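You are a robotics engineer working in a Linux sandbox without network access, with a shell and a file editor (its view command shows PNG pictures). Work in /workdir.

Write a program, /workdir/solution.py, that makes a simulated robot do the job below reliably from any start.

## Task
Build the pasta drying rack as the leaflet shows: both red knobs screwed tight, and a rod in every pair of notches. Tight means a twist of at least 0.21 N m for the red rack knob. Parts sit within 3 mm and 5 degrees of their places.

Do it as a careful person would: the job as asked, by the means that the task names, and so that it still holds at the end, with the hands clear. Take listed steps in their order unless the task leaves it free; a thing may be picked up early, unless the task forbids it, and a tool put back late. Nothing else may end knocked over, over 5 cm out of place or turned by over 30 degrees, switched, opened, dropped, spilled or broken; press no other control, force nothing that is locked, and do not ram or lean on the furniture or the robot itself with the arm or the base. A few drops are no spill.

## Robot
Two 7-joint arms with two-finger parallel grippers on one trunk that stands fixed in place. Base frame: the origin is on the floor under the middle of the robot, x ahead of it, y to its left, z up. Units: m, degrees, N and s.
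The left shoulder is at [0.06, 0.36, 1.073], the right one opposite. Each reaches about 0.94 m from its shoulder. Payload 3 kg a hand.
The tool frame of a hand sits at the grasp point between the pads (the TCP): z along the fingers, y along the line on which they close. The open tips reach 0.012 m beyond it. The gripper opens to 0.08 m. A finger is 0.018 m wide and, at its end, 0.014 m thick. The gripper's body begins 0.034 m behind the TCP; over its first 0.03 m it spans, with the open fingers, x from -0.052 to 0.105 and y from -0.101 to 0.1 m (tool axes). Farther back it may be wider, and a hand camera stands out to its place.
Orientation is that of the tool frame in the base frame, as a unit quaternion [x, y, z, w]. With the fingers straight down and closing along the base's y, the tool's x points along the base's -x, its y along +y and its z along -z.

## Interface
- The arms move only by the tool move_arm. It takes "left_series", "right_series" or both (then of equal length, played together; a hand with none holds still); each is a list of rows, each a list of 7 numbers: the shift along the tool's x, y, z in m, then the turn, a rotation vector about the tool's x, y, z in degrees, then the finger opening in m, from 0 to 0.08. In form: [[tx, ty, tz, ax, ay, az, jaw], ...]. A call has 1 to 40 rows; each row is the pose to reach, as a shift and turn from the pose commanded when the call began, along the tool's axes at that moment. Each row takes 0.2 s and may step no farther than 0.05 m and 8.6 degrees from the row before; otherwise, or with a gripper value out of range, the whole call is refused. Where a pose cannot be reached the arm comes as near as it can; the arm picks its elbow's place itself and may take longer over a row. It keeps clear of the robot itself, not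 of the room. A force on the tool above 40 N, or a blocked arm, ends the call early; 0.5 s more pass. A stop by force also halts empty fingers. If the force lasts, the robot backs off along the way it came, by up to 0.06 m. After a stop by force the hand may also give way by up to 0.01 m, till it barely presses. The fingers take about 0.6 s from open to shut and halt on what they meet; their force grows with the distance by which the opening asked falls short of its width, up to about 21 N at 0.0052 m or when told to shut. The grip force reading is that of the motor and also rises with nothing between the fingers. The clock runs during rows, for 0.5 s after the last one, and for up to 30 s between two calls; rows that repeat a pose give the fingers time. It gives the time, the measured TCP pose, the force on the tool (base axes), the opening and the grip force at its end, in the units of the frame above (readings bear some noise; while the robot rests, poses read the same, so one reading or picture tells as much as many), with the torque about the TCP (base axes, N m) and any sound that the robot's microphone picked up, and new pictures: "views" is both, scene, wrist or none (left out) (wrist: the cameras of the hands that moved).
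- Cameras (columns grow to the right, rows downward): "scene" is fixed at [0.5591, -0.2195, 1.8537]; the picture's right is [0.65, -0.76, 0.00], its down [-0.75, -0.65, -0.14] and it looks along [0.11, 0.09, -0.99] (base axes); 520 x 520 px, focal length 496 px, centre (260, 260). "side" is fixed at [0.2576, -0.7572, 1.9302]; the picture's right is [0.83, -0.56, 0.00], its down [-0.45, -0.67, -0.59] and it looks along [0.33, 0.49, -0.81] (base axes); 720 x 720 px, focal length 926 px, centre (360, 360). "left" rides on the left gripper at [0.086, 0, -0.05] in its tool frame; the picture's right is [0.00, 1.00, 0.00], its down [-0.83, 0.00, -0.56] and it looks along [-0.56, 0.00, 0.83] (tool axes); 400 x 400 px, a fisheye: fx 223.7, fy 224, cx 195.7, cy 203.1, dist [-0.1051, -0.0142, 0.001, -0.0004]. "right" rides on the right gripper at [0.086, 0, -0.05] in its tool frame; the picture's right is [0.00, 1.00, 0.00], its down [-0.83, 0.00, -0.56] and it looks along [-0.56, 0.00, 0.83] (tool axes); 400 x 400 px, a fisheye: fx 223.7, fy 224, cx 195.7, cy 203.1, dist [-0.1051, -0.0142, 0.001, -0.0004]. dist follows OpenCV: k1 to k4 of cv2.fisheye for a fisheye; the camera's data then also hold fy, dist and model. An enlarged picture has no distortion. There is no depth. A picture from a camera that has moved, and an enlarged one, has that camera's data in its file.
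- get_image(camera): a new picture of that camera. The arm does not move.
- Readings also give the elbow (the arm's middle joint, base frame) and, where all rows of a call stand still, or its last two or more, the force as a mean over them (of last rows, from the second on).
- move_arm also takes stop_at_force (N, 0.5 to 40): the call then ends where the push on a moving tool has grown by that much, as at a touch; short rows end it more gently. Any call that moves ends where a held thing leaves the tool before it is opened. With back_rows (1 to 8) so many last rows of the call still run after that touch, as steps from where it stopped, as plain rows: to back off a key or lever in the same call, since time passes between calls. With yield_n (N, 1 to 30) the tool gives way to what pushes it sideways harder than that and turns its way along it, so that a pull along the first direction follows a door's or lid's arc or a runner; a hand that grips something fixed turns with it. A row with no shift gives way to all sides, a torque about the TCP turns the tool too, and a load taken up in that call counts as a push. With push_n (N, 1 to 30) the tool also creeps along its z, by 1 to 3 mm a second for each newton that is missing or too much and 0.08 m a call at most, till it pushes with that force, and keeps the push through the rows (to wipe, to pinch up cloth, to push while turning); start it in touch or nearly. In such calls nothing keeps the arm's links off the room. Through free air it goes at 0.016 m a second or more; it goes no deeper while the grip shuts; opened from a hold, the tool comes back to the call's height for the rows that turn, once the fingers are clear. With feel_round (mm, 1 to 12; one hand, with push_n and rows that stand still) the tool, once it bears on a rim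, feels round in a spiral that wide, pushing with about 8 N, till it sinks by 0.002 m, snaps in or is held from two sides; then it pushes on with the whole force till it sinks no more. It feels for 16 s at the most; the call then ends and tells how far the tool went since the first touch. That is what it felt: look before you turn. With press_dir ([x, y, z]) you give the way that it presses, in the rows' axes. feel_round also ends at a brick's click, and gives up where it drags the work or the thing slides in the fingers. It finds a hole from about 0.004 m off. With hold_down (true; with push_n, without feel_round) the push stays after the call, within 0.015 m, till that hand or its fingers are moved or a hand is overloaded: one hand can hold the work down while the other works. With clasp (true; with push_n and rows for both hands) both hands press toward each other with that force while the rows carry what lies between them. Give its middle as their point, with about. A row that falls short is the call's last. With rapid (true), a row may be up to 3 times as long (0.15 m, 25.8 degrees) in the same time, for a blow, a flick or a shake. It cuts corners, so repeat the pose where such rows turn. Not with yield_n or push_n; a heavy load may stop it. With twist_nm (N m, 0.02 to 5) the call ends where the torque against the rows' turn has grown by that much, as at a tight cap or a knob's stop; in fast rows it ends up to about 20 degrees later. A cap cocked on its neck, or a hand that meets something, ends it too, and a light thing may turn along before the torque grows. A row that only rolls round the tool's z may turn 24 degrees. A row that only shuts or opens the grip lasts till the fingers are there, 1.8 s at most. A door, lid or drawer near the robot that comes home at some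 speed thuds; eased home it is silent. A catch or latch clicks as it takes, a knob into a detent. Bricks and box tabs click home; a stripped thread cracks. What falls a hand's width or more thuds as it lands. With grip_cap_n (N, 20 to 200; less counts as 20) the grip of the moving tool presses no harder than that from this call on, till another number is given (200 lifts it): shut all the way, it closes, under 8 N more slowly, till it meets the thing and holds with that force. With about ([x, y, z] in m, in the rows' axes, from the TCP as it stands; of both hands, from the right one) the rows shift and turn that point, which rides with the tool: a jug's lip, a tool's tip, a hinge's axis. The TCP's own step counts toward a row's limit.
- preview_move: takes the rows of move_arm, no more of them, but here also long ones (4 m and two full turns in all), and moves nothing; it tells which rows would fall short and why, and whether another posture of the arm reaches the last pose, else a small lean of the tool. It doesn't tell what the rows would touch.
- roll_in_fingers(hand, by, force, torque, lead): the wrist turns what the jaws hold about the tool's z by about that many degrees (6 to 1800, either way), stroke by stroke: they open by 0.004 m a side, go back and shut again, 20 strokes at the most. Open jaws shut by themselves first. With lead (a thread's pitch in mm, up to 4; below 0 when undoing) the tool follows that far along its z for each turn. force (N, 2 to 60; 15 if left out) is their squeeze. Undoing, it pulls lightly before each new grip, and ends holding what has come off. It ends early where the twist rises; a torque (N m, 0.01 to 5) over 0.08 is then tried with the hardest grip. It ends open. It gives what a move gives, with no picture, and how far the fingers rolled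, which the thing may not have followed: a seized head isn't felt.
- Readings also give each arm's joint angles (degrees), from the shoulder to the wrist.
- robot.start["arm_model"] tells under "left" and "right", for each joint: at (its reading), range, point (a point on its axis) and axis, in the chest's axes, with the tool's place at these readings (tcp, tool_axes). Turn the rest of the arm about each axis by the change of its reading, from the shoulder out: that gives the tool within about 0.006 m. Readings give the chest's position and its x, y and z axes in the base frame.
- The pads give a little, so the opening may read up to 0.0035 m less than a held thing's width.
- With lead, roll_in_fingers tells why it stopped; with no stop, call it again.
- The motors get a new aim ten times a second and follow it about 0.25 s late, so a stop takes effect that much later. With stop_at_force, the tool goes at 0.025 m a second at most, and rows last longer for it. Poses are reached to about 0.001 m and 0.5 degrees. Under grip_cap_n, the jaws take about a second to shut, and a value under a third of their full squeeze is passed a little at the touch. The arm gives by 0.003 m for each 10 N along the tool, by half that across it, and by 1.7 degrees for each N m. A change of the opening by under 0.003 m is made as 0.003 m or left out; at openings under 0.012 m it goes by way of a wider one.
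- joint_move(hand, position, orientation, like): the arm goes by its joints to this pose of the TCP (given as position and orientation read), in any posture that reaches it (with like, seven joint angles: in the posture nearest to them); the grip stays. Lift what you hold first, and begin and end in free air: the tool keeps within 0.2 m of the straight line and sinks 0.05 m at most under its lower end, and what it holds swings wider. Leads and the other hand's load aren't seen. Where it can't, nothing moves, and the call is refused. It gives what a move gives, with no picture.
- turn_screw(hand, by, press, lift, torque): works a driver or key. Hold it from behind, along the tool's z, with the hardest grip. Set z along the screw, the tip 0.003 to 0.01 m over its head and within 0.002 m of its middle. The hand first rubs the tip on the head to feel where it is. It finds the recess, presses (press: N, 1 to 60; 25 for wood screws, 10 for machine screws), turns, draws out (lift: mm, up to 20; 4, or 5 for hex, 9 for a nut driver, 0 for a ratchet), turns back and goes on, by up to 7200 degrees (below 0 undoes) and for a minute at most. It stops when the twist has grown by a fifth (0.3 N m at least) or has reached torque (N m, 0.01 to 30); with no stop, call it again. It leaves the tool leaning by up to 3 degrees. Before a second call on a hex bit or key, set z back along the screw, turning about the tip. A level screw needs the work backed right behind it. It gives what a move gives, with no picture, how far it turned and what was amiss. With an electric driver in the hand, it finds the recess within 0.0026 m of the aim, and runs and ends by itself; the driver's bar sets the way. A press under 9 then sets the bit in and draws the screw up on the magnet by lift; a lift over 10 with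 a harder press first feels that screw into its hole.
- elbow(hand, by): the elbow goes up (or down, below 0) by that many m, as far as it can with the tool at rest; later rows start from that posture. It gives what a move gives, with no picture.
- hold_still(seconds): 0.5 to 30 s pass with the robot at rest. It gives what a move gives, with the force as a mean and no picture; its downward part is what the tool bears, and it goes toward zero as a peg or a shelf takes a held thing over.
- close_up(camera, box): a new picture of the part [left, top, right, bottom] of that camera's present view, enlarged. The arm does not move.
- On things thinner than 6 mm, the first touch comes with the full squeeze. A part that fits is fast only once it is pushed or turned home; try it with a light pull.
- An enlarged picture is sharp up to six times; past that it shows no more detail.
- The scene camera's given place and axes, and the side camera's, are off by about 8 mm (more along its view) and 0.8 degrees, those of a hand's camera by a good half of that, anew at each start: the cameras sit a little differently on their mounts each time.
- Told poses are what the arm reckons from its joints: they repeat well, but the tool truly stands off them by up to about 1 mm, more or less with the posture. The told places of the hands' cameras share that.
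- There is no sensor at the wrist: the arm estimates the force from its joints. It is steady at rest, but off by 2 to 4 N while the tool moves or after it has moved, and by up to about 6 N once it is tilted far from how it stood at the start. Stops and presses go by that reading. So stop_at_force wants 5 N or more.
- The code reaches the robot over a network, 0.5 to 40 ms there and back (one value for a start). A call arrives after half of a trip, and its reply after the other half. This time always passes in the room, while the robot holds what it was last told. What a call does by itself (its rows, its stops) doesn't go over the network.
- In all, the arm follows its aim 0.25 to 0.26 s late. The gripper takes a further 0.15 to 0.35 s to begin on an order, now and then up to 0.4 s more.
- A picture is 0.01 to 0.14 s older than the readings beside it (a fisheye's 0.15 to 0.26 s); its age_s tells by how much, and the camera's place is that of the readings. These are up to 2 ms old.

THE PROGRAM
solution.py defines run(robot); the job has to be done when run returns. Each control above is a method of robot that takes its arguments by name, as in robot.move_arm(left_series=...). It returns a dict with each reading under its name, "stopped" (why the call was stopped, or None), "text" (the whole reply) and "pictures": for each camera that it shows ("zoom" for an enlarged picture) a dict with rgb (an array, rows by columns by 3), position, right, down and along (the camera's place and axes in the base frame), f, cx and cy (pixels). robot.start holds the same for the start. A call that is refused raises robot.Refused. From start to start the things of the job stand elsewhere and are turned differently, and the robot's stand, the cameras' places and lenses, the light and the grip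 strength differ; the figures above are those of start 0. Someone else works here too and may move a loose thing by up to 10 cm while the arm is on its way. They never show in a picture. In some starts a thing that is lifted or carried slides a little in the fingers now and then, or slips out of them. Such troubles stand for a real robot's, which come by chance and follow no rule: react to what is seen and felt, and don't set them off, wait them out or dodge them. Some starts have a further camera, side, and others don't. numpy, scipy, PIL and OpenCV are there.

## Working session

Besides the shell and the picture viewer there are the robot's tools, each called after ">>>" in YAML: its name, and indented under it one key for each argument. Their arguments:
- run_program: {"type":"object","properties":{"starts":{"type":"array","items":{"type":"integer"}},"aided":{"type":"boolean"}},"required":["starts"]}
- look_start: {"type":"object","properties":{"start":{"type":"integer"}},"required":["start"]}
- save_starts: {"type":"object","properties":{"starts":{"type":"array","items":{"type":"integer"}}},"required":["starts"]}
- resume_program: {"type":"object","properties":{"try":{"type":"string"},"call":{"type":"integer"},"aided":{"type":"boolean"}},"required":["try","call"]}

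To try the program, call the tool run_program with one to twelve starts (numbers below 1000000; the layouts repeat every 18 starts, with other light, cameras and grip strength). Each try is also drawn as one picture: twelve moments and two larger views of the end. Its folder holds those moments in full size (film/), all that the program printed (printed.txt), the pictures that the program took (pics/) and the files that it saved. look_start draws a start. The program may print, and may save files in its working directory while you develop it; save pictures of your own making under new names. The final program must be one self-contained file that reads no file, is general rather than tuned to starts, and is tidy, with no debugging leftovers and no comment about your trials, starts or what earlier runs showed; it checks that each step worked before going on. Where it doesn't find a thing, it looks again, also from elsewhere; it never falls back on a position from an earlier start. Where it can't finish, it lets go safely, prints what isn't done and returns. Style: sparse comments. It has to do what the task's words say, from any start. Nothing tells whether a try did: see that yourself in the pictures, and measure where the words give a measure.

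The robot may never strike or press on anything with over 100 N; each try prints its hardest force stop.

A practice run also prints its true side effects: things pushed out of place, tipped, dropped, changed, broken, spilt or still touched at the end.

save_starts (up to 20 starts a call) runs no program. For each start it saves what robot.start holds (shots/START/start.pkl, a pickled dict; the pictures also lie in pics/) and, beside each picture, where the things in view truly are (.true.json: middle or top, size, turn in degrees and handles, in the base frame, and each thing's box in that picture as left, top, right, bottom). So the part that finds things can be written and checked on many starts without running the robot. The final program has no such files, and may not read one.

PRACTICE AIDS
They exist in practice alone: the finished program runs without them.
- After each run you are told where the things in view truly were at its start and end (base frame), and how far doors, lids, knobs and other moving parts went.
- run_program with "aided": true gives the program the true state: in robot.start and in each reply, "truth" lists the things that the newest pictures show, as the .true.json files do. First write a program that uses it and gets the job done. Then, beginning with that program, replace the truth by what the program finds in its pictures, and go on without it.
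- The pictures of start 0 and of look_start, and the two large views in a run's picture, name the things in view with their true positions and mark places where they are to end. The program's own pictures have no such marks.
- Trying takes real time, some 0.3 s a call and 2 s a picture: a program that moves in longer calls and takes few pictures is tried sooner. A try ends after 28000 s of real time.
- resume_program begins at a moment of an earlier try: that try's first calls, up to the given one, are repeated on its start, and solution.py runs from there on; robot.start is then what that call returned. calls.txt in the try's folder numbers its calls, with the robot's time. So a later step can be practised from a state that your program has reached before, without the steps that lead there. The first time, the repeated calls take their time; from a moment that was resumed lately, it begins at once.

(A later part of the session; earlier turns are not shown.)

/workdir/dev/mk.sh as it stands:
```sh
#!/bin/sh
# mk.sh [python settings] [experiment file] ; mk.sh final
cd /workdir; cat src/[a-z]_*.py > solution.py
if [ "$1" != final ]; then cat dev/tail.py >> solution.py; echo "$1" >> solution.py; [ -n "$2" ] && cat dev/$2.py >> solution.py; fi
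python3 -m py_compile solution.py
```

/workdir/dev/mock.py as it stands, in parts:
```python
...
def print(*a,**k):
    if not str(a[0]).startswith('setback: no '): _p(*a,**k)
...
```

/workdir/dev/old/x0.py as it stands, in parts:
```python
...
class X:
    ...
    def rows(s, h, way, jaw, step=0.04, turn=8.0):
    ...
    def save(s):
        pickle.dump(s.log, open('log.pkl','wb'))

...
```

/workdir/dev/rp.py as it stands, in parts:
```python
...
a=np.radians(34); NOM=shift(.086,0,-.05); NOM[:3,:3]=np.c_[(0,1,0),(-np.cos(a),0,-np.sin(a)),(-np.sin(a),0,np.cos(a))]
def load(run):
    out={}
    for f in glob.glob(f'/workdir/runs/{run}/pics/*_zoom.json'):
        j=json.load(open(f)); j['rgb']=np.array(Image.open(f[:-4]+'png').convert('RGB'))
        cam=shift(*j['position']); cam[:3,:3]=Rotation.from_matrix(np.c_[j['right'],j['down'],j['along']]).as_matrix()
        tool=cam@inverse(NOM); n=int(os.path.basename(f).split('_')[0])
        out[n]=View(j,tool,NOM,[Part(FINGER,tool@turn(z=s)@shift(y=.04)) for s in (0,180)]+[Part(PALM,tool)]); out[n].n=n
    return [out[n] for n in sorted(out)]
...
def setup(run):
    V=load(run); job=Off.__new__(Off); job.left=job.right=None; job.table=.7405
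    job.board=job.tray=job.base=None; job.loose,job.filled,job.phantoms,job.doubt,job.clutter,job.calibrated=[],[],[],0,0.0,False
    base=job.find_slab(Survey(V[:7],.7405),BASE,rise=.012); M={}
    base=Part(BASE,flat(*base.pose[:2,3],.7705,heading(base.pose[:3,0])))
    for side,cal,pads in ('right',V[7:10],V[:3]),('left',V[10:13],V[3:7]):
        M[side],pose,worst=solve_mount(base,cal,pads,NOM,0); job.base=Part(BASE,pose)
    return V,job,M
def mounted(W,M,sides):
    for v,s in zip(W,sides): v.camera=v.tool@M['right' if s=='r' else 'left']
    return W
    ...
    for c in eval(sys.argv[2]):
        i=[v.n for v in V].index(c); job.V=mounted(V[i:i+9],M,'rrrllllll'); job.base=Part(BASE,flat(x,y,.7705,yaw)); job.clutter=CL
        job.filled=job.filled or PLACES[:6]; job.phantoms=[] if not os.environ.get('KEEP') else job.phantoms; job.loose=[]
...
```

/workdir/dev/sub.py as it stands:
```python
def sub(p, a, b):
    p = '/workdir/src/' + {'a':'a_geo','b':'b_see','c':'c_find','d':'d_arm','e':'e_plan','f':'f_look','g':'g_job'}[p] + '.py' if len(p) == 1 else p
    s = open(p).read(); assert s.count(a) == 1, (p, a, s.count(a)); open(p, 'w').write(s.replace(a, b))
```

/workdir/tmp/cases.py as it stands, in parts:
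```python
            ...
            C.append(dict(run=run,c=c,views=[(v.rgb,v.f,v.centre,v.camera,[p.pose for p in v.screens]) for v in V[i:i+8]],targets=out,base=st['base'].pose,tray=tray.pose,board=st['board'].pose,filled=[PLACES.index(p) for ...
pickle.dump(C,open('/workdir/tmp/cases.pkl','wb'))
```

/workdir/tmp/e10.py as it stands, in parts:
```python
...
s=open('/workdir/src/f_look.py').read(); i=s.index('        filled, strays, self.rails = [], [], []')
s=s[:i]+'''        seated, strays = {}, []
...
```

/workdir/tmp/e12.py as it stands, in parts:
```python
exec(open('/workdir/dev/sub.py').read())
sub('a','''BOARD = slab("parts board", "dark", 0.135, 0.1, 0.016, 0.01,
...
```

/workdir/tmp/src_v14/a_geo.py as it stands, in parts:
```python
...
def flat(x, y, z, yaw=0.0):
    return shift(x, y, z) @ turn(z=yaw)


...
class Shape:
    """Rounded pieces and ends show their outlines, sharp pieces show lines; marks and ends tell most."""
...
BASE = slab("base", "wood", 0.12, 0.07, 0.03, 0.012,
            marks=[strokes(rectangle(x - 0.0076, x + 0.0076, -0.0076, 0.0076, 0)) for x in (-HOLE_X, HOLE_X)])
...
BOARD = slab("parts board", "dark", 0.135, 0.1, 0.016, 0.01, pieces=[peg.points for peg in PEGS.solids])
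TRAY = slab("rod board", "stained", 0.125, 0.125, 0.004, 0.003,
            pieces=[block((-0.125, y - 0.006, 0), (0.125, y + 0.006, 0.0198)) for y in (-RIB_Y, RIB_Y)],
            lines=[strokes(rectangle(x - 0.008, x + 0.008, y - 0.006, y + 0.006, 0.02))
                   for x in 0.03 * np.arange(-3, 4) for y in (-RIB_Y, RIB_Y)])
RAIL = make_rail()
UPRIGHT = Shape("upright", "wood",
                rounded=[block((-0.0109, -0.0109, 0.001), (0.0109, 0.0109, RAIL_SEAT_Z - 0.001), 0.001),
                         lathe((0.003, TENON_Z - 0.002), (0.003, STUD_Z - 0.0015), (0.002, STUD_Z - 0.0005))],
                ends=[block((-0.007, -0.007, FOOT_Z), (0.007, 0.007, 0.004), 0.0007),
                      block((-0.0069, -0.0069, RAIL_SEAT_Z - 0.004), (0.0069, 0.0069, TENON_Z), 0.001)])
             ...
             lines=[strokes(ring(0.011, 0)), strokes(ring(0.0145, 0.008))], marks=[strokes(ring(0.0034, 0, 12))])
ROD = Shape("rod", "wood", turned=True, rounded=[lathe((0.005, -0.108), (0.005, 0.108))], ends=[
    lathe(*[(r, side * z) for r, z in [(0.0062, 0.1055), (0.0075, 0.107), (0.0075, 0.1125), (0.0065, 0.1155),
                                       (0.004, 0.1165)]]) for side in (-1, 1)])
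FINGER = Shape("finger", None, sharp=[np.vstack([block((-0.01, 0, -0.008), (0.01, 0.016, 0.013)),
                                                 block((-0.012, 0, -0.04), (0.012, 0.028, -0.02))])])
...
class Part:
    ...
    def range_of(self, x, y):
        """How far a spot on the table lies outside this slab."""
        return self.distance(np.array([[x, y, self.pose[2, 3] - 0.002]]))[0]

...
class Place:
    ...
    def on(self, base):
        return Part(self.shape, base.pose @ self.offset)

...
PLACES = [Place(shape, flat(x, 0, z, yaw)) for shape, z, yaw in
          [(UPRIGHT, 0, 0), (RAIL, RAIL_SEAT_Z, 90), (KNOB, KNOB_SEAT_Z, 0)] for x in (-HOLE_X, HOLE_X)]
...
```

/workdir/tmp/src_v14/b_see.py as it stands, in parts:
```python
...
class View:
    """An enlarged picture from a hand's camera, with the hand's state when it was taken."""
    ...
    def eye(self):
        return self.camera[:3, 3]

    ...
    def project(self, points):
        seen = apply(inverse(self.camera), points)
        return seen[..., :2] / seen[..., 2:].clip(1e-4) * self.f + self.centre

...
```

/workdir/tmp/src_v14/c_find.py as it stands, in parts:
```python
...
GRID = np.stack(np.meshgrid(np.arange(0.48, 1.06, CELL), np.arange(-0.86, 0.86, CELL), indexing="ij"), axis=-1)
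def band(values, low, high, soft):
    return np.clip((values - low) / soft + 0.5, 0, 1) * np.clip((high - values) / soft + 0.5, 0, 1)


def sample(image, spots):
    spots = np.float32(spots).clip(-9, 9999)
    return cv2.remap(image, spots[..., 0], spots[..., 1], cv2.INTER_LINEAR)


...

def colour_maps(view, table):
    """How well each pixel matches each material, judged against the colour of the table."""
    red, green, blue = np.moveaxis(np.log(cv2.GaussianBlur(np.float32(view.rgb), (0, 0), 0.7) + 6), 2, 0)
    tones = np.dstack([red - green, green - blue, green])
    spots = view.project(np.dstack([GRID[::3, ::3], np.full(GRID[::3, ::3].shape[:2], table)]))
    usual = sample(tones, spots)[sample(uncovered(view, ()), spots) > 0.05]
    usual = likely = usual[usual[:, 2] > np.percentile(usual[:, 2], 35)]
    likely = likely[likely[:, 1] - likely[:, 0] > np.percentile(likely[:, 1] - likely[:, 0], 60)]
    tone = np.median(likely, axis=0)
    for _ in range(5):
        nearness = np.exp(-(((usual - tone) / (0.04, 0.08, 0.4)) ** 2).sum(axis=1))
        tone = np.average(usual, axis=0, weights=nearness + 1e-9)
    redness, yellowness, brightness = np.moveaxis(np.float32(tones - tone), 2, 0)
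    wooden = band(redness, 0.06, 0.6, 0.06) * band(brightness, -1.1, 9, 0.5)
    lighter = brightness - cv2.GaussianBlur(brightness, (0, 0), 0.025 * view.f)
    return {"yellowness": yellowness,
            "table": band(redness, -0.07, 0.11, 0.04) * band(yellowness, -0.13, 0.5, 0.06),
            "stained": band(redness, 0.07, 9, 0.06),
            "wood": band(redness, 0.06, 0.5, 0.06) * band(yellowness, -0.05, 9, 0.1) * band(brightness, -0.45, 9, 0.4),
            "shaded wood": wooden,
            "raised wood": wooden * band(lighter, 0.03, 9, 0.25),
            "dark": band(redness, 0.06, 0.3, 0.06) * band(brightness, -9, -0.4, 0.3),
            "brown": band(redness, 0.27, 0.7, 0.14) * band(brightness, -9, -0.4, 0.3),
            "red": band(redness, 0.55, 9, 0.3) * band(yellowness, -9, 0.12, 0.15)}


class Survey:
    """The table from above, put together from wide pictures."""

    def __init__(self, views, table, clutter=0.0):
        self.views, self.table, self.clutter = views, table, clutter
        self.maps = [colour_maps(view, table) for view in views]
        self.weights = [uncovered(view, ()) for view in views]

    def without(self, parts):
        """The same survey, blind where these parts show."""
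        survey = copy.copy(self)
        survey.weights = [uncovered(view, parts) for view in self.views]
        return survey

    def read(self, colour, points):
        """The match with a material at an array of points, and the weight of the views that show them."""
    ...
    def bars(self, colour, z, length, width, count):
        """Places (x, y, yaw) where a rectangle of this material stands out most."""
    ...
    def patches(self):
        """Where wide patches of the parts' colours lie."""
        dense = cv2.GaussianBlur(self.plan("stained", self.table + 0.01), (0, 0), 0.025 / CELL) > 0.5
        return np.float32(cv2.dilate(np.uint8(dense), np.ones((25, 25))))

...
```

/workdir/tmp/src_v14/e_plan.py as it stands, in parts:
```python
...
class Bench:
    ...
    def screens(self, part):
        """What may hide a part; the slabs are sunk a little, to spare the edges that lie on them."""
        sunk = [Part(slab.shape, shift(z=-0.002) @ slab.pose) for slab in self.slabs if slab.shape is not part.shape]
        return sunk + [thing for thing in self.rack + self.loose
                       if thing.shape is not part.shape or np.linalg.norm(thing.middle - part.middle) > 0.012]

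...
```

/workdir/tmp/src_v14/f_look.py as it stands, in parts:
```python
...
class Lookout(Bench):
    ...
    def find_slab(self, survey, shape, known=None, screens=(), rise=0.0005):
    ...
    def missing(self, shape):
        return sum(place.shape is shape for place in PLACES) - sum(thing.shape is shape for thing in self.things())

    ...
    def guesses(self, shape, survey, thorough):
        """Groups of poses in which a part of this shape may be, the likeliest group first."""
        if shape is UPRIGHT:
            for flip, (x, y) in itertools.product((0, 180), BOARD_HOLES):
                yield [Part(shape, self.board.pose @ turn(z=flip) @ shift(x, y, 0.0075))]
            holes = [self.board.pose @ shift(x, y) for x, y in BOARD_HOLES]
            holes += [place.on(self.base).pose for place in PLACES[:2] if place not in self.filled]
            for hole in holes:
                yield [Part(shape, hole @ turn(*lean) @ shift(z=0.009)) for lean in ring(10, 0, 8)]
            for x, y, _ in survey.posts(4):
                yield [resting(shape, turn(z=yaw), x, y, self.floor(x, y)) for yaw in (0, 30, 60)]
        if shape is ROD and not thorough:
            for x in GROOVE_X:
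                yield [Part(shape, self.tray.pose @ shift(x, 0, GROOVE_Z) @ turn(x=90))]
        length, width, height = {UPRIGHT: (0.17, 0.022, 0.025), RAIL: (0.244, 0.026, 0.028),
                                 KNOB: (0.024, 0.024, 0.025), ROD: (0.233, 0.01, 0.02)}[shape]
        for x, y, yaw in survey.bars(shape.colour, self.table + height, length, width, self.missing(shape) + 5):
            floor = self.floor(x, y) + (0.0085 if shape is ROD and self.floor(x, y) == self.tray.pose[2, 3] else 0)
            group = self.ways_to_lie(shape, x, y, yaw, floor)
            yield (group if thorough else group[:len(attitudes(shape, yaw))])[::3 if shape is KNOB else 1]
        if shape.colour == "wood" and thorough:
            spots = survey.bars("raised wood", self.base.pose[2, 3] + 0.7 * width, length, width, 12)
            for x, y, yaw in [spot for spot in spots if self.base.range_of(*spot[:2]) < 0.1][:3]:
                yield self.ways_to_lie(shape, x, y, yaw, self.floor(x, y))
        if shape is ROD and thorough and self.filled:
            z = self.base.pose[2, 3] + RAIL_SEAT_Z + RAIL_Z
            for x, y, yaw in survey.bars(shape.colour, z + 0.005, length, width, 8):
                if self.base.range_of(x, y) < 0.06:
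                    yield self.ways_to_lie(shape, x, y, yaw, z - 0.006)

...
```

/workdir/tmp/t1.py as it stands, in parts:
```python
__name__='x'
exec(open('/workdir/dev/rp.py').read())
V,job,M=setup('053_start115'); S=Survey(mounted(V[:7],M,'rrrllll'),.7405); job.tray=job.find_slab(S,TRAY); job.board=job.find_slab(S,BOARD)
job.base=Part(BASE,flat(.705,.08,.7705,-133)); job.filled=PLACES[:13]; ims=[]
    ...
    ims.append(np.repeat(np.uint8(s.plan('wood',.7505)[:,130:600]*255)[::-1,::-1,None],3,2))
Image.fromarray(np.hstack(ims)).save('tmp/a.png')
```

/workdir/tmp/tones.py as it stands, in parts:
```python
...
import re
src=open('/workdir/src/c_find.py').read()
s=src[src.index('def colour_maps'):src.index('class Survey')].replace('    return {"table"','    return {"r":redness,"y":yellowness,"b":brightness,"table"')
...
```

```bash
cd /workdir; cat > tmp/t2.py <<'E'
__name__='x'
exec(open('/workdir/dev/rp.py').read())
C=pickle.load(open('tmp/cases.pkl','rb'))
if not any(c['run']=='053_start115' for c in C):
    V,job,M=setup('053_start115'); S=Survey(mounted(V[:7],M,'rrrllll'),.7405); tray=job.find_slab(S,TRAY); board=job.find_slab(S,BOARD)
    for c,n in (1035,10),(1114,11),(1222,13),(1272,13):
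        i=[v.n for v in V].index(c); W=mounted(V[i:i+8],M,'rrrlllll')
        C.append(dict(run='053_start115',c=c,views=[(v.rgb,v.f,v.centre,v.camera,[p.pose for p in v.screens[:2]]) for v in W],targets=[('rod',np.array([.635,-.3,.748]))],base=flat(.705,.08,.7705,-133),tray=tray.pose,board=board.pose,filled=list(range(n))))
    pickle.dump(C,open('tmp/cases.pkl','wb'))
old=colour_maps
src=open('src/c_find.py').read(); src=src[src.index('def colour_maps'):src.index('class Survey')]
exec(src.replace('    return {"yellowness"','''    ruddier = redness - cv2.GaussianBlur(redness, (0, 0), 0.025 * view.f)
    return {"r1": band(ruddier, 0.02, 9, 0.04) * band(brightness, -0.6, 9, 0.4) * band(redness,-9,.5,.06), "w2": band(redness, 0.04, 0.5, 0.06) * band(yellowness, -0.1, 9, 0.1) * band(brightness, -0.45, 9, 0.4), "yellowness"'''))
seen=set()
for c in C:
    key=(c['run'],tuple(np.round(t[1],2).tobytes() for t in c['targets']))
    if key in seen and c['run']!='053_start115': continue
    seen.add(key); W=[]
    for rgb,f,ce,cam,sc in c['views']:
        v=View(dict(rgb=rgb,f=f,cx=ce[0]+.5,cy=ce[1]+.5),cam,np.eye(4),[Part(FINGER,p) for p in sc[:2]]); W.append(v)
    base=Part(BASE,c['base']); s=Survey(W,.7405).without([PLACES[i].on(base) for i in c['filled']]); line=[]
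    for name,p in c['targets']:
        l,w,h=(.233,.01,.02) if name=='rod' else (.17,.022,.025)
        for col,off in ('wood',0),('wood',1),('w2',1),('r1',1):
            B=[b for b in s.bars(col,.7405+h,l,w,30) if not off or base.range_of(*b[:2])>0.0]
            line.append(str(next((k for k,b in enumerate(B) if np.hypot(*(np.array(b[:2])-p[:2]))<.035),'-')))
        line.append('(%s %.2f %.2f %.2f base%+.2f) |'%(name,*p,base.range_of(*p[:2])))
    print(c['run'],c['c'],len(c['filled']),' '.join(line),flush=True)
E
timeout 570 python tmp/t2.py
```

```text
039_start1 261 1 0 0 0 2 (upright 0.89 0.21 0.75 base+0.13) |
039_start9 596 11 0 0 0 21 (rod 0.82 -0.37 0.76 base+0.35) |
041_start21 705 13 0 0 0 9 (rod 0.87 -0.16 0.76 base+0.23) |
042_start24 305 0 0 0 0 - (upright 0.68 0.26 0.75 base+0.07) |
042_start24 417 0 0 0 0 - (upright 0.87 0.25 0.77 base+0.07) | 1 1 1 - (upright 0.68 0.26 0.75 base+0.07) |
042_start24 603 1 0 0 0 - (upright 0.87 0.25 0.76 base+0.11) |
042_start24 967 1 0 0 0 - (upright 0.87 0.26 0.76 base+0.11) |
042_start31 484 1 8 - - - (upright 0.73 0.10 0.78 base-0.00) |
042_start32 123 1 0 0 0 18 (upright 0.83 0.20 0.77 base+0.13) |
042_start32 215 1 0 0 0 8 (upright 0.70 0.51 0.75 base+0.31) |
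042_start32 287 1 0 0 0 13 (upright 0.70 0.43 0.75 base+0.25) |
042_start32 373 1 0 0 0 13 (upright 0.71 0.46 0.75 base+0.28) |
042_start32 438 1 0 0 0 - (upright 0.73 0.33 0.78 base+0.18) |
042_start32 726 6 7 7 7 2 (rod 0.87 -0.16 0.75 base+0.15) |
042_start32 775 6 8 7 7 6 (rod 0.87 -0.16 0.75 base+0.13) | 6 6 6 1 (rod 0.78 -0.11 0.75 base+0.06) |
042_start32 875 7 6 6 6 6 (rod 0.87 -0.16 0.75 base+0.13) | 0 0 0 2 (rod 0.78 -0.17 0.75 base+0.12) |
042_start32 939 7 6 6 6 5 (rod 0.87 -0.17 0.75 base+0.13) | 0 0 0 2 (rod 0.79 -0.17 0.76 base+0.12) |
042_start32 1132 10 3 2 2 4 (rod 0.87 -0.17 0.75 base+0.13) | 4 3 4 3 (rod 0.67 -0.17 0.75 base+0.12) |
042_start32 1227 11 1 1 1 6 (rod 0.87 -0.17 0.75 base+0.13) | 2 2 3 3 (rod 0.68 -0.17 0.75 base+0.10) |
042_start35 83 0 1 0 0 - (upright 0.73 0.18 0.78 base-0.00) |
042_start35 207 0 0 0 0 - (upright 0.75 0.28 0.77 base+0.10) | 2 1 1 15 (upright 0.76 0.21 0.77 base+0.03) |
042_start35 338 1 0 0 0 14 (upright 0.77 0.22 0.75 base+0.08) |
048_start44 579 10 3 3 3 - (rod 0.73 -0.39 0.77 base+0.23) |
053_start115 1035 10 6 3 10 13 (rod 0.64 -0.30 0.75 base+0.21) |
053_start115 1114 11 7 4 13 17 (rod 0.64 -0.30 0.75 base+0.21) |
053_start115 1222 13 - - - 24 (rod 0.64 -0.30 0.75 base+0.21) |
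053_start115 1272 13 20 8 17 23 (rod 0.64 -0.30 0.75 base+0.21) |
```

```bash
cd /workdir; cat > tmp/t3.py <<'E'
__name__='x'
exec(open('/workdir/dev/rp.py').read())
V,job,M=setup('053_start115'); i=[v.n for v in V].index(1222); W=mounted(V[i:i+3],M,'rrr'); s=Survey(W,.7405); rows=[]
G=np.dstack([GRID,np.full(GRID.shape[:2],.7475)])[30:140,190:370]
for v,m,w in zip(W,s.maps,s.weights):
    sp=v.project(G); a=sample(v.rgb,sp); b=np.repeat(np.uint8(sample(m['wood'],sp)*255)[...,None],3,2); c=np.repeat(np.uint8(sample(w,sp)*255)[...,None],3,2)
    rows.append(np.hstack([x[::-1,::-1] for x in (a,b,c)]))
Image.fromarray(np.vstack(rows)).resize((1350,825)).save('tmp/a.png')
E
python tmp/t3.py
```

```text
(no output)
```

View /workdir/tmp/a.png

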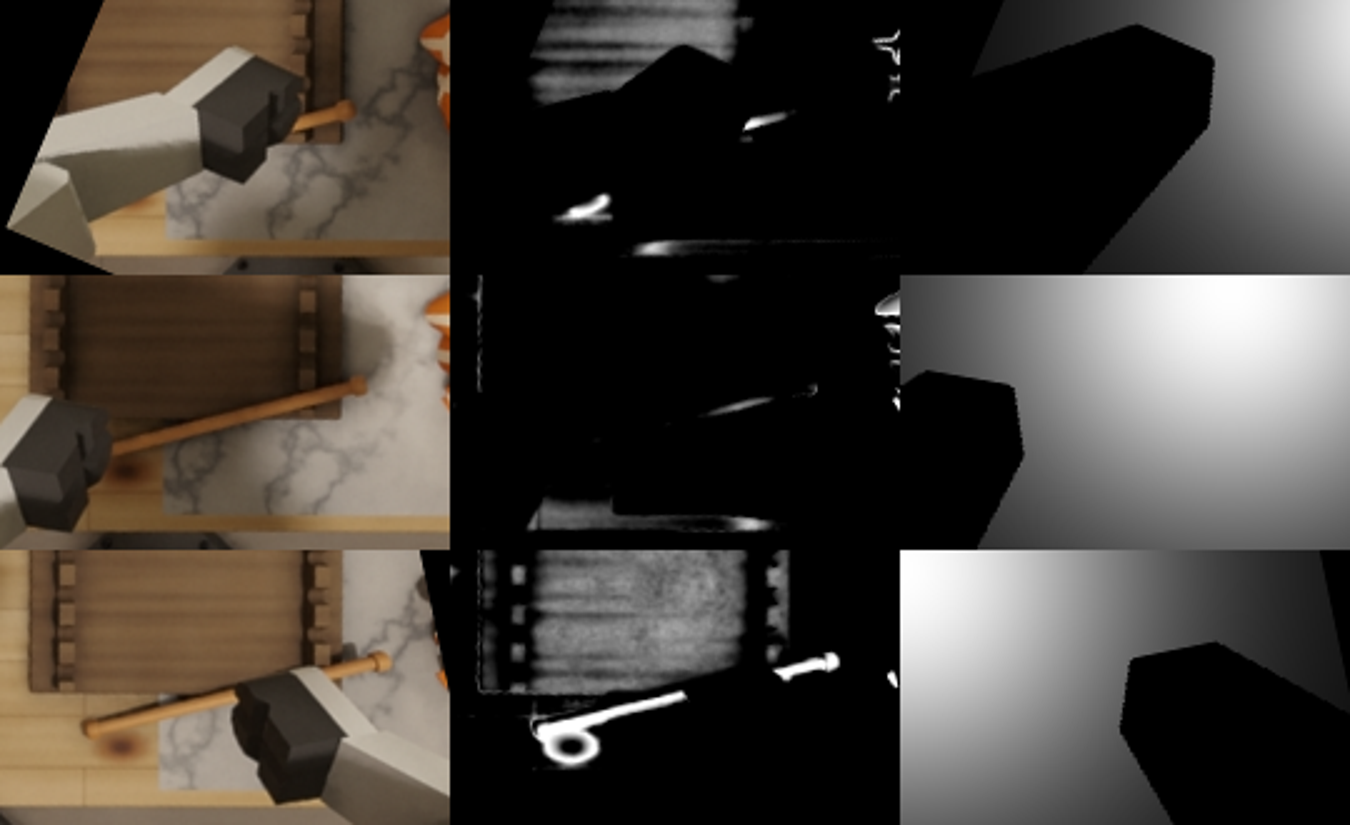

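```bash
cd /workdir; python - <<'E'
s=open('tmp/t2.py').read()
s=s.replace("for col,off in ('wood',0),('wood',1),('w2',1),('r1',1):","for col,off in ('wood',1),('shaded wood',1),('raised wood',1),('r1',1):")
s=s.replace('''"r1": band(ruddier, 0.02, 9, 0.04) * band(brightness, -0.6, 9, 0.4) * band(redness,-9,.5,.06)''','''"r1": wooden * band(yellowness, -0.05, 9, 0.1) * np.maximum(band(brightness, -0.45, 9, 0.4), np.maximum(band(lighter, 0.1, 9, 0.2), band(ruddier, 0.06, 9, 0.06)))''')
s=s.replace("base=Part(BASE,c['base']); s=Survey(W,.7405)","base=Part(BASE,c['base']); s=Survey(W,.7405,Survey(W,.7405).patches()*(GRID[...,1]<-.47))")
open('tmp/t2.py','w').write(s)
E
timeout 570 python tmp/t2.py | cut -c1-130
```

```text
039_start1 261 1 0 0 0 0 (upright 0.89 0.21 0.75 base+0.13) |
039_start9 596 11 0 8 1 0 (rod 0.82 -0.37 0.76 base+0.35) |
041_start21 705 13 0 6 0 0 (rod 0.87 -0.16 0.76 base+0.23) |
042_start24 305 0 0 1 0 0 (upright 0.68 0.26 0.75 base+0.07) |
042_start24 417 0 0 3 0 0 (upright 0.87 0.25 0.77 base+0.07) | 1 2 1 1 (upright 0.68 0.26 0.75 base+0.07) |
042_start24 603 1 0 0 0 0 (upright 0.87 0.25 0.76 base+0.11) |
042_start24 967 1 0 0 0 0 (upright 0.87 0.26 0.76 base+0.11) |
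042_start31 484 1 - - - - (upright 0.73 0.10 0.78 base-0.00) |
042_start32 123 1 0 0 0 0 (upright 0.83 0.20 0.77 base+0.13) |
042_start32 215 1 0 0 0 0 (upright 0.70 0.51 0.75 base+0.31) |
042_start32 287 1 0 0 0 0 (upright 0.70 0.43 0.75 base+0.25) |
042_start32 373 1 0 0 0 0 (upright 0.71 0.46 0.75 base+0.28) |
042_start32 438 1 0 0 0 0 (upright 0.73 0.33 0.78 base+0.18) |
042_start32 726 6 7 0 25 7 (rod 0.87 -0.16 0.75 base+0.15) |
042_start32 775 6 7 3 - 7 (rod 0.87 -0.16 0.75 base+0.13) | 6 0 6 5 (rod 0.78 -0.11 0.75 base+0.06) |
042_start32 875 7 6 1 13 6 (rod 0.87 -0.16 0.75 base+0.13) | 0 0 5 0 (rod 0.78 -0.17 0.75 base+0.12) |
042_start32 939 7 6 1 17 6 (rod 0.87 -0.17 0.75 base+0.13) | 0 0 5 1 (rod 0.79 -0.17 0.76 base+0.12) |
042_start32 1132 10 2 3 - 2 (rod 0.87 -0.17 0.75 base+0.13) | 3 2 4 3 (rod 0.67 -0.17 0.75 base+0.12) |
042_start32 1227 11 1 0 - 1 (rod 0.87 -0.17 0.75 base+0.13) | 2 1 10 2 (rod 0.68 -0.17 0.75 base+0.10) |
042_start35 83 0 0 - 0 0 (upright 0.73 0.18 0.78 base-0.00) |
042_start35 207 0 0 0 0 0 (upright 0.75 0.28 0.77 base+0.10) | 1 10 1 1 (upright 0.76 0.21 0.77 base+0.03) |
042_start35 338 1 0 1 0 0 (upright 0.77 0.22 0.75 base+0.08) |
048_start44 579 10 3 0 2 0 (rod 0.73 -0.39 0.77 base+0.23) |
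053_start115 1035 10 3 0 2 1 (rod 0.64 -0.30 0.75 base+0.21) |
053_start115 1114 11 3 0 2 1 (rod 0.64 -0.30 0.75 base+0.21) |
053_start115 1222 13 7 0 0 0 (rod 0.64 -0.30 0.75 base+0.21) |
053_start115 1272 13 6 0 0 0 (rod 0.64 -0.30 0.75 base+0.21) |
```

```bash
cd /workdir; python - <<'E'
exec(open('/workdir/dev/sub.py').read())
sub('c','''    lighter = brightness - cv2.GaussianBlur(brightness, (0, 0), 0.025 * view.f)
''','''    lighter, redder = (tone - cv2.GaussianBlur(tone, (0, 0), 0.025 * view.f) for tone in (brightness, redness))
    lit, golden = band(brightness, -0.45, 9, 0.4), band(yellowness, -0.05, 9, 0.1)
    standing_out = np.maximum(band(lighter, 0.1, 9, 0.2), band(redder, 0.06, 9, 0.06))
''')
sub('c','''            "wood": band(redness, 0.06, 0.5, 0.06) * band(yellowness, -0.05, 9, 0.1) * band(brightness, -0.45, 9, 0.4),
''','''            "wood": band(redness, 0.06, 0.5, 0.06) * golden * lit,
            "slim wood": wooden * golden * np.maximum(lit, standing_out),
''')
sub('a','Shape("upright", "wood"','Shape("upright", "slim wood"')
sub('a','Shape("rod", "wood"','Shape("rod", "slim wood"')
sub('f','if shape.colour == "wood" and thorough','if shape in (UPRIGHT, ROD) and thorough')
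sub('f','''        for x, y, yaw in survey.bars(shape.colour, self.table + height, length, width, self.missing(shape) + 5):
''','''        spots = survey.bars(shape.colour, self.table + height, length, width, self.missing(shape) + 15)
        upon = [spot for spot in spots if shape in (UPRIGHT, ROD) and self.base.range_of(*spot[:2]) < 0]
        for x, y, yaw in [spot for spot in spots if spot not in upon][:self.missing(shape) + 5] + upon[:2]:
''')
E
awk 'length>120' src/*.py; (TRUE="[(.635,-.3),(.87,-.27),(.84,-.23),(.78,-.27),(.81,-.27),(.84,-.27)]" timeout 500 python dev/rp.py 053_start115 "[1035,1114,1222,1272]" "(.705,.08,-133)" > tmp/o1.txt 2>&1 &); timeout 560 python dev/rv.py 042_start32 048_start44 039_start9 041_start21 2>&1 | sed 's/board.*tray[^]]*]//; s/filled[^]]*]//' | cut -c1-200; cut -c1-200 tmp/o1.txt
```

```text
042_start32 2 16s  0 rai~1 rai~1 kno~1 kno~1 | missing {} off []
042_start32 123 13s 
042_start32 215 10s 
042_start32 287 10s 
042_start32 373 5s 
042_start32 438 11s 
042_start32 538 4s 
042_start32 726 10s 
042_start32 775 8s 
042_start32 875 8s 
042_start32 939 8s 
042_start32 1021 8s 
042_start32 1132 7s 
042_start32 1227 7s 
048_start44 2 9s  -0 rai~1 rai~1 kno~1 kno~2 | missing {} off []
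048_start44 579 6s 
039_start9 2 9s  5 rai~1 rai~1 kno~1 kno~1 | missing {} off []
039_start9 596 4s 
039_start9 655 3s 
041_start21 2 16s  172 upr~2 upr~2 rai~1 rai~1 kno~1 kno~1 | missing {} off []
041_start21 705 4s 
review 1035
   examine rod [ 0.837 -0.247  0.761] True
   examine rod [ 0.644 -0.296  0.761] True
  filled 11 loose [('rod', [0.874, -0.271, 0.761]), ('rod', [0.837, -0.247, 0.761]), ('rod', [0.644, -0.296, 0.761])]
review 1114
   examine rod [ 0.842 -0.231  0.762] True
   examine rod [ 0.646 -0.302  0.762] True
  filled 11 loose [('rod', [0.873, -0.272, 0.762]), ('rod', [0.842, -0.231, 0.762]), ('rod', [0.646, -0.302, 0.762])]
review 1222
   examine rod [ 0.645 -0.297  0.762] True
  filled 13 loose [('rod', [0.645, -0.297, 0.762])]
review 1272
   examine rod [ 0.645 -0.298  0.762] True
  filled 13 loose [('rod', [0.645, -0.298, 0.762])]
```

```bash
cd /workdir; f() { timeout 560 python dev/rv.py "$@" 2>&1 | sed -E 's/ board \[[^]]*\] -?[0-9]+ tray \[[^]]*\] -?[0-9]+//; s/filled\[[^]]*\]//; s/ (rai|kno)~[0-9]+//g; s/_start/_/' | cut -c1-170; }; (f 042_start35 042_start31 042_start24 > tmp/o1.txt &); f 042_start32 048_start44 039_start9 041_start21 052_start121 052_start107; sleep 60; cat tmp/o1.txt
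```

```text
042_32 2 14s | missing {} off []
042_32 123 14s  strays0 upr~2 | missing {} off []
042_32 215 16s  strays0 upr~12 | missing {} off ['upr12']
042_32 287 21s  strays0 upr~12 | missing {} off ['upr12']
042_32 373 8s  strays0 upr~1 | missing {} off []
042_32 438 19s  strays0 upr~19 | missing {} off ['upr19']
042_32 538 9s  strays0 | missing {} off []
042_32 726 17s  strays0 rod~4 | missing {} off ['rod4']
042_32 775 15s  strays0 rod~6 rod~4 | missing {} off ['rod6', 'rod4']
042_32 875 13s  strays0 rod~9 rod~4 | missing {} off ['rod9', 'rod4']
042_32 939 12s  strays0 rod~9 rod~3 | missing {} off ['rod9']
042_32 1021 12s  strays0 rod~5 | missing {} off ['rod5']
042_32 1132 12s  strays0 rod~1 rod~4 | missing {} off ['rod4']
042_32 1227 12s  strays0 rod~5 rod~1 | missing {} off ['rod5']
048_44 2 13s | missing {} off []
048_44 579 11s  strays0 rod~4 | missing {} off []
039_9 2 15s | missing {} off []
039_9 596 8s  strays0 rod~3 | missing {} off []
039_9 655 4s  strays0 rod~1 | missing {} off []
041_21 2 27s upr~2 upr~2 | missing {} off []
041_21 705 6s  strays0 rod~2 | missing {} off []
052_121 2 16s | missing {} off []
052_121 206 7s  strays0 | missing {} off []
052_121 286 7s  strays0 | missing {} off []
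052_121 541 7s  strays0 upr~1 | missing {} off []
052_121 1009 5s  strays0 | missing {} off []
052_107 2 14s | missing {} off []
052_107 148 6s  strays0 | missing {} off []
052_107 679 4s  strays0 | missing {} off []
052_107 713 4s  strays0 | missing {} off []
```

```bash
cd /workdir; sleep 45; cat tmp/o1.txt | grep -v "missing {} off \[\]"; wc -l tmp/o1.txt; cp -r src tmp/src_v15; sh dev/mk.sh "MAX_SETBACKS=8"
```

```text
0 tmp/o1.txt
```

>>> run_program:
  starts: [115,125,126,127,128,129]
  aided: true

```text
start 115: the program ran to its end; ended at 1565 s after 911 calls; force stops 0; side effects: none; picture: runs/054_start115/film.png
truly, at the start (base frame, m): pasta rack base middle [0.738, 0.11, 0.755], turned -164.0 degrees; pasta rack upright middle [0.855, 0.32, 0.843], turned -90.0 degrees; notched rail middle [0.85, 0.508, 0.753], turned -79.0 degrees; pasta rack upright middle [0.785, 0.32, 0.843], turned -90.0 degrees; notched rail middle [0.684, 0.401, 0.765], turned 79.0 degrees; drying rod middle [0.666, -0.27, 0.76], turned 180.0 degrees; drying rod middle [0.694, -0.27, 0.76], turned 0.0 degrees; drying rod middle [0.726, -0.27, 0.76], turned 180.0 degrees; drying rod middle [0.756, -0.27, 0.76], turned 180.0 degrees; drying rod middle [0.786, -0.27, 0.76], turned 180.0 degrees; drying rod middle [0.816, -0.27, 0.76], turned 180.0 degrees; drying rod middle [0.844, -0.27, 0.76], turned 0.0 degrees; drying rod middle [0.876, -0.27, 0.76], turned 180.0 degrees; red rack knob middle [0.667, 0.294, 0.767], turned 78.0 degrees; red rack knob middle [0.776, 0.242, 0.751], turned 157.0 degrees; rod board middle [0.77, -0.27, 0.752], turned -90.0 degrees
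truly, at the end (base frame, m): pasta rack base middle [0.706, 0.078, 0.755], turned -134.0 degrees; pasta rack upright middle [0.768, 0.142, 0.85], turned -132.0 degrees; notched rail middle [0.643, 0.013, 0.929], turned -135.0 degrees; pasta rack upright middle [0.643, 0.013, 0.85], turned -44.0 degrees; notched rail middle [0.768, 0.142, 0.929], turned 46.0 degrees; drying rod middle [0.783, 0.003, 0.934], turned -44.0 degrees; drying rod middle [0.765, 0.021, 0.934], turned -44.0 degrees; drying rod middle [0.745, 0.039, 0.934], turned -44.0 degrees; drying rod middle [0.727, 0.057, 0.934], turned -44.0 degrees; drying rod middle [0.684, 0.098, 0.934], turned -44.0 degrees; drying rod middle [0.665, 0.116, 0.934], turned -44.0 degrees; drying rod middle [0.647, 0.135, 0.934], turned -44.0 degrees; drying rod middle [0.628, 0.152, 0.934], turned -44.0 degrees; red rack knob middle [0.768, 0.142, 0.949], turned 144.0 degrees; red rack knob middle [0.643, 0.013, 0.949], turned 11.0 degrees; orange tea towel middle [0.718, -0.577, 0.761], its own corners [[0.66, -0.475, 0.741], [0.747, -0.506, 0.741], [0.809, -0.523, 0.741], [0.709, -0.687, 0.741]], 25% lying open
[105] setback: the rail is not where it was
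[358] setback: the rail is not where it was expected
[635] setback: stopped in row 4 (right hand): the held thing left the tool; the commanded pose is now the measured one
[798] setback: stopped in row 5 (right hand): the held thing left the tool; the commanded pose is now the measured one
[911] the rack is built
calls 911 views 174 real 1733

start 125: the program ran to its end; ended at 919 s after 549 calls; force stops 0; side effects: none; picture: runs/054_start125/film.png
truly, at the start (base frame, m): pasta rack base middle [0.734, 0.119, 0.755], turned -8.0 degrees; pasta rack upright middle [0.82, 0.314, 0.843], turned -93.0 degrees; notched rail middle [0.811, 0.436, 0.765], turned 87.0 degrees; pasta rack upright middle [0.75, 0.317, 0.843], turned -93.0 degrees; notched rail middle [0.664, 0.375, 0.765], turned 90.0 degrees; drying rod middle [0.664, -0.279, 0.76], turned -179.0 degrees; drying rod middle [0.693, -0.279, 0.76], turned 1.0 degrees; drying rod middle [0.724, -0.278, 0.76], turned -179.0 degrees; drying rod middle [0.754, -0.277, 0.76], turned -179.0 degrees; drying rod middle [0.784, -0.277, 0.76], turned -179.0 degrees; drying rod middle [0.814, -0.276, 0.76], turned -179.0 degrees; drying rod middle [0.843, -0.275, 0.76], turned 1.0 degrees; drying rod middle [0.874, -0.275, 0.76], turned -179.0 degrees; red rack knob middle [0.697, 0.297, 0.767], turned -26.0 degrees; red rack knob middle [0.633, 0.298, 0.767], turned 62.0 degrees; rod board middle [0.768, -0.277, 0.752], turned -89.0 degrees
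truly, at the end (base frame, m): pasta rack base middle [0.697, 0.08, 0.755], turned 54.0 degrees; pasta rack upright middle [0.75, 0.153, 0.85], turned -36.0 degrees; notched rail middle [0.644, 0.007, 0.929], turned 53.0 degrees; pasta rack upright middle [0.644, 0.007, 0.85], turned -124.0 degrees; notched rail middle [0.75, 0.153, 0.929], turned 54.0 degrees; drying rod middle [0.785, 0.017, 0.934], turned 144.0 degrees; drying rod middle [0.763, 0.031, 0.934], turned -36.0 degrees; drying rod middle [0.743, 0.047, 0.934], turned -36.0 degrees; drying rod middle [0.721, 0.062, 0.934], turned -36.0 degrees; drying rod middle [0.673, 0.099, 0.934], turned 144.0 degrees; drying rod middle [0.653, 0.114, 0.934], turned -36.0 degrees; drying rod middle [0.631, 0.129, 0.934], turned -36.0 degrees; drying rod middle [0.611, 0.145, 0.934], turned -36.0 degrees; red rack knob middle [0.644, 0.007, 0.949], turned -64.0 degrees; red rack knob middle [0.75, 0.153, 0.949], turned 41.0 degrees; orange tea towel middle [0.718, -0.577, 0.761], its own corners [[0.66, -0.475, 0.741], [0.747, -0.506, 0.741], [0.809, -0.523, 0.741], [0.709, -0.687, 0.741]], 25% lying open
[549] the rack is built
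calls 549 views 85 real 1210

start 126: the program ran to its end; ended at 1279 s after 752 calls; force stops 0; side effects: none; picture: runs/054_start126/film.png
truly, at the start (base frame, m): pasta rack base middle [0.736, -0.028, 0.755], turned 82.0 degrees; pasta rack upright middle [0.837, 0.214, 0.843], turned -94.0 degrees; notched rail middle [0.732, 0.366, 0.765], turned 94.0 degrees; pasta rack upright middle [0.768, 0.219, 0.843], turned -94.0 degrees; notched rail middle [0.757, 0.292, 0.765], turned -94.0 degrees; drying rod middle [0.669, -0.424, 0.76], turned -165.0 degrees; drying rod middle [0.697, -0.416, 0.76], turned 15.0 degrees; drying rod middle [0.727, -0.409, 0.76], turned -165.0 degrees; drying rod middle [0.756, -0.401, 0.76], turned -165.0 degrees; drying rod middle [0.785, -0.393, 0.76], turned -165.0 degrees; drying rod middle [0.814, -0.386, 0.76], turned -165.0 degrees; drying rod middle [0.842, -0.378, 0.76], turned 15.0 degrees; drying rod middle [0.872, -0.37, 0.76], turned -165.0 degrees; red rack knob middle [0.683, 0.143, 0.751], turned 153.0 degrees; red rack knob middle [0.752, 0.152, 0.753], turned -162.0 degrees; rod board middle [0.77, -0.397, 0.752], turned -75.0 degrees
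truly, at the end (base frame, m): pasta rack base middle [0.703, -0.02, 0.755], turned 64.0 degrees; pasta rack upright middle [0.664, -0.101, 0.85], turned 156.0 degrees; notched rail middle [0.664, -0.101, 0.929], turned 64.0 degrees; pasta rack upright middle [0.742, 0.061, 0.85], turned -115.0 degrees; notched rail middle [0.742, 0.061, 0.929], turned -116.0 degrees; drying rod middle [0.8, -0.066, 0.934], turned -26.0 degrees; drying rod middle [0.777, -0.055, 0.934], turned -26.0 degrees; drying rod middle [0.753, -0.044, 0.934], turned -26.0 degrees; drying rod middle [0.73, -0.033, 0.934], turned -26.0 degrees; drying rod middle [0.676, -0.007, 0.934], turned 154.0 degrees; drying rod middle [0.653, 0.004, 0.934], turned -26.0 degrees; drying rod middle [0.629, 0.016, 0.934], turned -26.0 degrees; drying rod middle [0.606, 0.027, 0.934], turned -25.0 degrees; red rack knob middle [0.742, 0.061, 0.949], turned -138.0 degrees; red rack knob middle [0.664, -0.101, 0.949], turned 146.0 degrees; orange tea towel middle [0.718, -0.677, 0.761], its own corners [[0.66, -0.575, 0.741], [0.747, -0.606, 0.741], [0.809, -0.623, 0.741], [0.709, -0.787, 0.741]], 25% lying open
[116] setback: the knob is not where it was expected
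[752] the rack is built
calls 752 views 118 real 1540

start 127: the program ran to its end; ended at 1902 s after 1110 calls; force stops 0; side effects: none; picture: runs/054_start127/film.png
truly, at the start (base frame, m): pasta rack base middle [0.749, 0.098, 0.755], turned 105.0 degrees; pasta rack upright middle [0.845, 0.344, 0.843], turned -110.0 degrees; notched rail middle [0.809, 0.495, 0.765], turned -110.0 degrees; pasta rack upright middle [0.779, 0.368, 0.843], turned -110.0 degrees; notched rail middle [0.789, 0.441, 0.765], turned -110.0 degrees; drying rod middle [0.667, -0.202, 0.76], turned 170.0 degrees; drying rod middle [0.695, -0.207, 0.76], turned -10.0 degrees; drying rod middle [0.726, -0.212, 0.76], turned 170.0 degrees; drying rod middle [0.755, -0.217, 0.76], turned 170.0 degrees; drying rod middle [0.785, -0.222, 0.76], turned 170.0 degrees; drying rod middle [0.814, -0.227, 0.76], turned 170.0 degrees; drying rod middle [0.843, -0.232, 0.76], turned -10.0 degrees; drying rod middle [0.874, -0.237, 0.76], turned 170.0 degrees; red rack knob middle [0.671, 0.324, 0.751], turned 94.0 degrees; red rack knob middle [0.744, 0.314, 0.753], turned -23.0 degrees; rod board middle [0.77, -0.219, 0.752], turned -100.0 degrees
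truly, at the end (base frame, m): pasta rack base middle [0.682, 0.103, 0.755], turned 93.0 degrees; pasta rack upright middle [0.687, 0.013, 0.85], turned -177.0 degrees; notched rail middle [0.677, 0.193, 0.929], turned -89.0 degrees; pasta rack upright middle [0.677, 0.193, 0.85], turned -176.0 degrees; notched rail middle [0.687, 0.013, 0.929], turned -86.0 degrees; drying rod middle [0.79, 0.11, 0.934], turned 3.0 degrees; drying rod middle [0.764, 0.108, 0.934], turned 3.0 degrees; drying rod middle [0.738, 0.106, 0.934], turned 3.0 degrees; drying rod middle [0.712, 0.105, 0.934], turned 3.0 degrees; drying rod middle [0.652, 0.102, 0.934], turned -177.0 degrees; drying rod middle [0.626, 0.101, 0.934], turned 3.0 degrees; drying rod middle [0.601, 0.099, 0.935], turned -1.0 degrees; drying rod middle [1.275, -0.308, 0.748], turned 161.0 degrees; red rack knob middle [0.687, 0.013, 0.949], turned -59.0 degrees; red rack knob middle [0.677, 0.193, 0.949], turned 4.0 degrees; orange tea towel middle [0.718, -0.527, 0.761], its own corners [[0.66, -0.425, 0.741], [0.747, -0.456, 0.741], [0.809, -0.473, 0.741], [0.709, -0.637, 0.741]], 25% lying open
[694] setback: a rod missed its notches
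[726] setback: a rail is not where it was
[793] setback: stopped in row 8 (right hand): the held thing left the tool; the commanded pose is now the measured one
[848] setback: one rod was not found
[904] setback: one rod was not found
[958] setback: one rod was not found
[1000] setback: one rod was not found
[1060] setback: one rod was not found
[1110] setback: one rod was not found
halted
calls 1110 views 217 real 2186

start 128: the program ran to its end; ended at 1005 s after 596 calls; force stops 0; side effects: none; picture: runs/054_start128/film.png
truly, at the start (base frame, m): pasta rack base middle [0.79, 0.103, 0.755], turned -3.0 degrees; pasta rack upright middle [0.789, 0.264, 0.843], turned -91.0 degrees; notched rail middle [0.705, 0.395, 0.765], turned -91.0 degrees; pasta rack upright middle [0.719, 0.265, 0.843], turned -91.0 degrees; notched rail middle [0.705, 0.337, 0.765], turned -91.0 degrees; drying rod middle [0.66, -0.322, 0.76], turned 178.0 degrees; drying rod middle [0.689, -0.323, 0.76], turned -2.0 degrees; drying rod middle [0.72, -0.324, 0.76], turned 178.0 degrees; drying rod middle [0.75, -0.325, 0.76], turned 178.0 degrees; drying rod middle [0.78, -0.327, 0.76], turned 178.0 degrees; drying rod middle [0.81, -0.328, 0.76], turned 178.0 degrees; drying rod middle [0.839, -0.329, 0.76], turned -2.0 degrees; drying rod middle [0.87, -0.33, 0.76], turned 178.0 degrees; red rack knob middle [0.644, 0.183, 0.751], turned -28.0 degrees; red rack knob middle [0.626, 0.293, 0.767], turned -125.0 degrees; pasta rack parts board middle [0.705, 0.325, 0.752], turned -91.0 degrees
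truly, at the end (base frame, m): pasta rack base middle [0.683, 0.098, 0.755], turned 5.0 degrees; pasta rack upright middle [0.773, 0.107, 0.85], turned -83.0 degrees; notched rail middle [0.773, 0.107, 0.929], turned -176.0 degrees; pasta rack upright middle [0.593, 0.089, 0.85], turned -173.0 degrees; notched rail middle [0.594, 0.089, 0.929], turned -174.0 degrees; drying rod middle [0.675, 0.206, 0.934], turned 95.0 degrees; drying rod middle [0.676, 0.18, 0.934], turned 95.0 degrees; drying rod middle [0.678, 0.154, 0.934], turned 95.0 degrees; drying rod middle [0.681, 0.128, 0.934], turned 95.0 degrees; drying rod middle [0.686, 0.068, 0.934], turned 95.0 degrees; drying rod middle [0.689, 0.043, 0.934], turned 95.0 degrees; drying rod middle [0.691, 0.017, 0.934], turned 95.0 degrees; drying rod middle [0.692, -0.01, 0.934], turned 95.0 degrees; red rack knob middle [0.593, 0.089, 0.949], turned 85.0 degrees; red rack knob middle [0.773, 0.107, 0.949], turned -133.0 degrees; orange tea towel middle [0.718, -0.627, 0.761], its own corners [[0.66, -0.525, 0.741], [0.747, -0.556, 0.741], [0.809, -0.573, 0.741], [0.709, -0.737, 0.741]], 25% lying open
[596] the rack is built
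calls 596 views 91 real 1276

start 129: the program ran to its end; ended at 1093 s after 635 calls; force stops 0; side effects: none; picture: runs/054_start129/film.png
truly, at the start (base frame, m): pasta rack base middle [0.801, 0.142, 0.755], turned -42.0 degrees; pasta rack upright middle [0.81, 0.384, 0.843], turned -102.0 degrees; notched rail middle [0.739, 0.546, 0.765], turned 90.0 degrees; pasta rack upright middle [0.742, 0.398, 0.843], turned -102.0 degrees; notched rail middle [0.697, 0.48, 0.765], turned -102.0 degrees; drying rod middle [0.666, -0.168, 0.76], turned 172.0 degrees; drying rod middle [0.694, -0.172, 0.76], turned -8.0 degrees; drying rod middle [0.725, -0.176, 0.76], turned 172.0 degrees; drying rod middle [0.755, -0.181, 0.76], turned 172.0 degrees; drying rod middle [0.784, -0.185, 0.76], turned 172.0 degrees; drying rod middle [0.814, -0.189, 0.76], turned 172.0 degrees; drying rod middle [0.843, -0.194, 0.76], turned -8.0 degrees; drying rod middle [0.873, -0.198, 0.76], turned 172.0 degrees; red rack knob middle [0.695, 0.33, 0.751], turned -32.0 degrees; red rack knob middle [0.698, 0.432, 0.767], turned 65.0 degrees; rod board middle [0.769, -0.183, 0.752], turned -98.0 degrees
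truly, at the end (base frame, m): pasta rack base middle [0.696, 0.109, 0.755], turned 20.0 degrees; pasta rack upright middle [0.78, 0.14, 0.85], turned -162.0 degrees; notched rail middle [0.78, 0.14, 0.929], turned 21.0 degrees; pasta rack upright middle [0.611, 0.078, 0.85], turned -68.0 degrees; notched rail middle [0.611, 0.078, 0.929], turned -160.0 degrees; drying rod middle [0.657, 0.21, 0.934], turned 110.0 degrees; drying rod middle [0.669, 0.187, 0.934], turned 110.0 degrees; drying rod middle [0.677, 0.162, 0.934], turned 110.0 degrees; drying rod middle [0.687, 0.138, 0.934], turned 110.0 degrees; drying rod middle [0.708, 0.081, 0.934], turned 110.0 degrees; drying rod middle [0.716, 0.057, 0.934], turned 110.0 degrees; drying rod middle [0.725, 0.033, 0.934], turned 110.0 degrees; drying rod middle [0.734, 0.008, 0.934], turned 110.0 degrees; red rack knob middle [0.611, 0.078, 0.949], turned 82.0 degrees; red rack knob middle [0.78, 0.14, 0.949], turned 72.0 degrees; orange tea towel middle [0.718, -0.477, 0.761], its own corners [[0.66, -0.375, 0.741], [0.747, -0.406, 0.741], [0.809, -0.423, 0.741], [0.709, -0.587, 0.741]], 25% lying open
[635] the rack is built
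calls 635 views 99 real 1366
```

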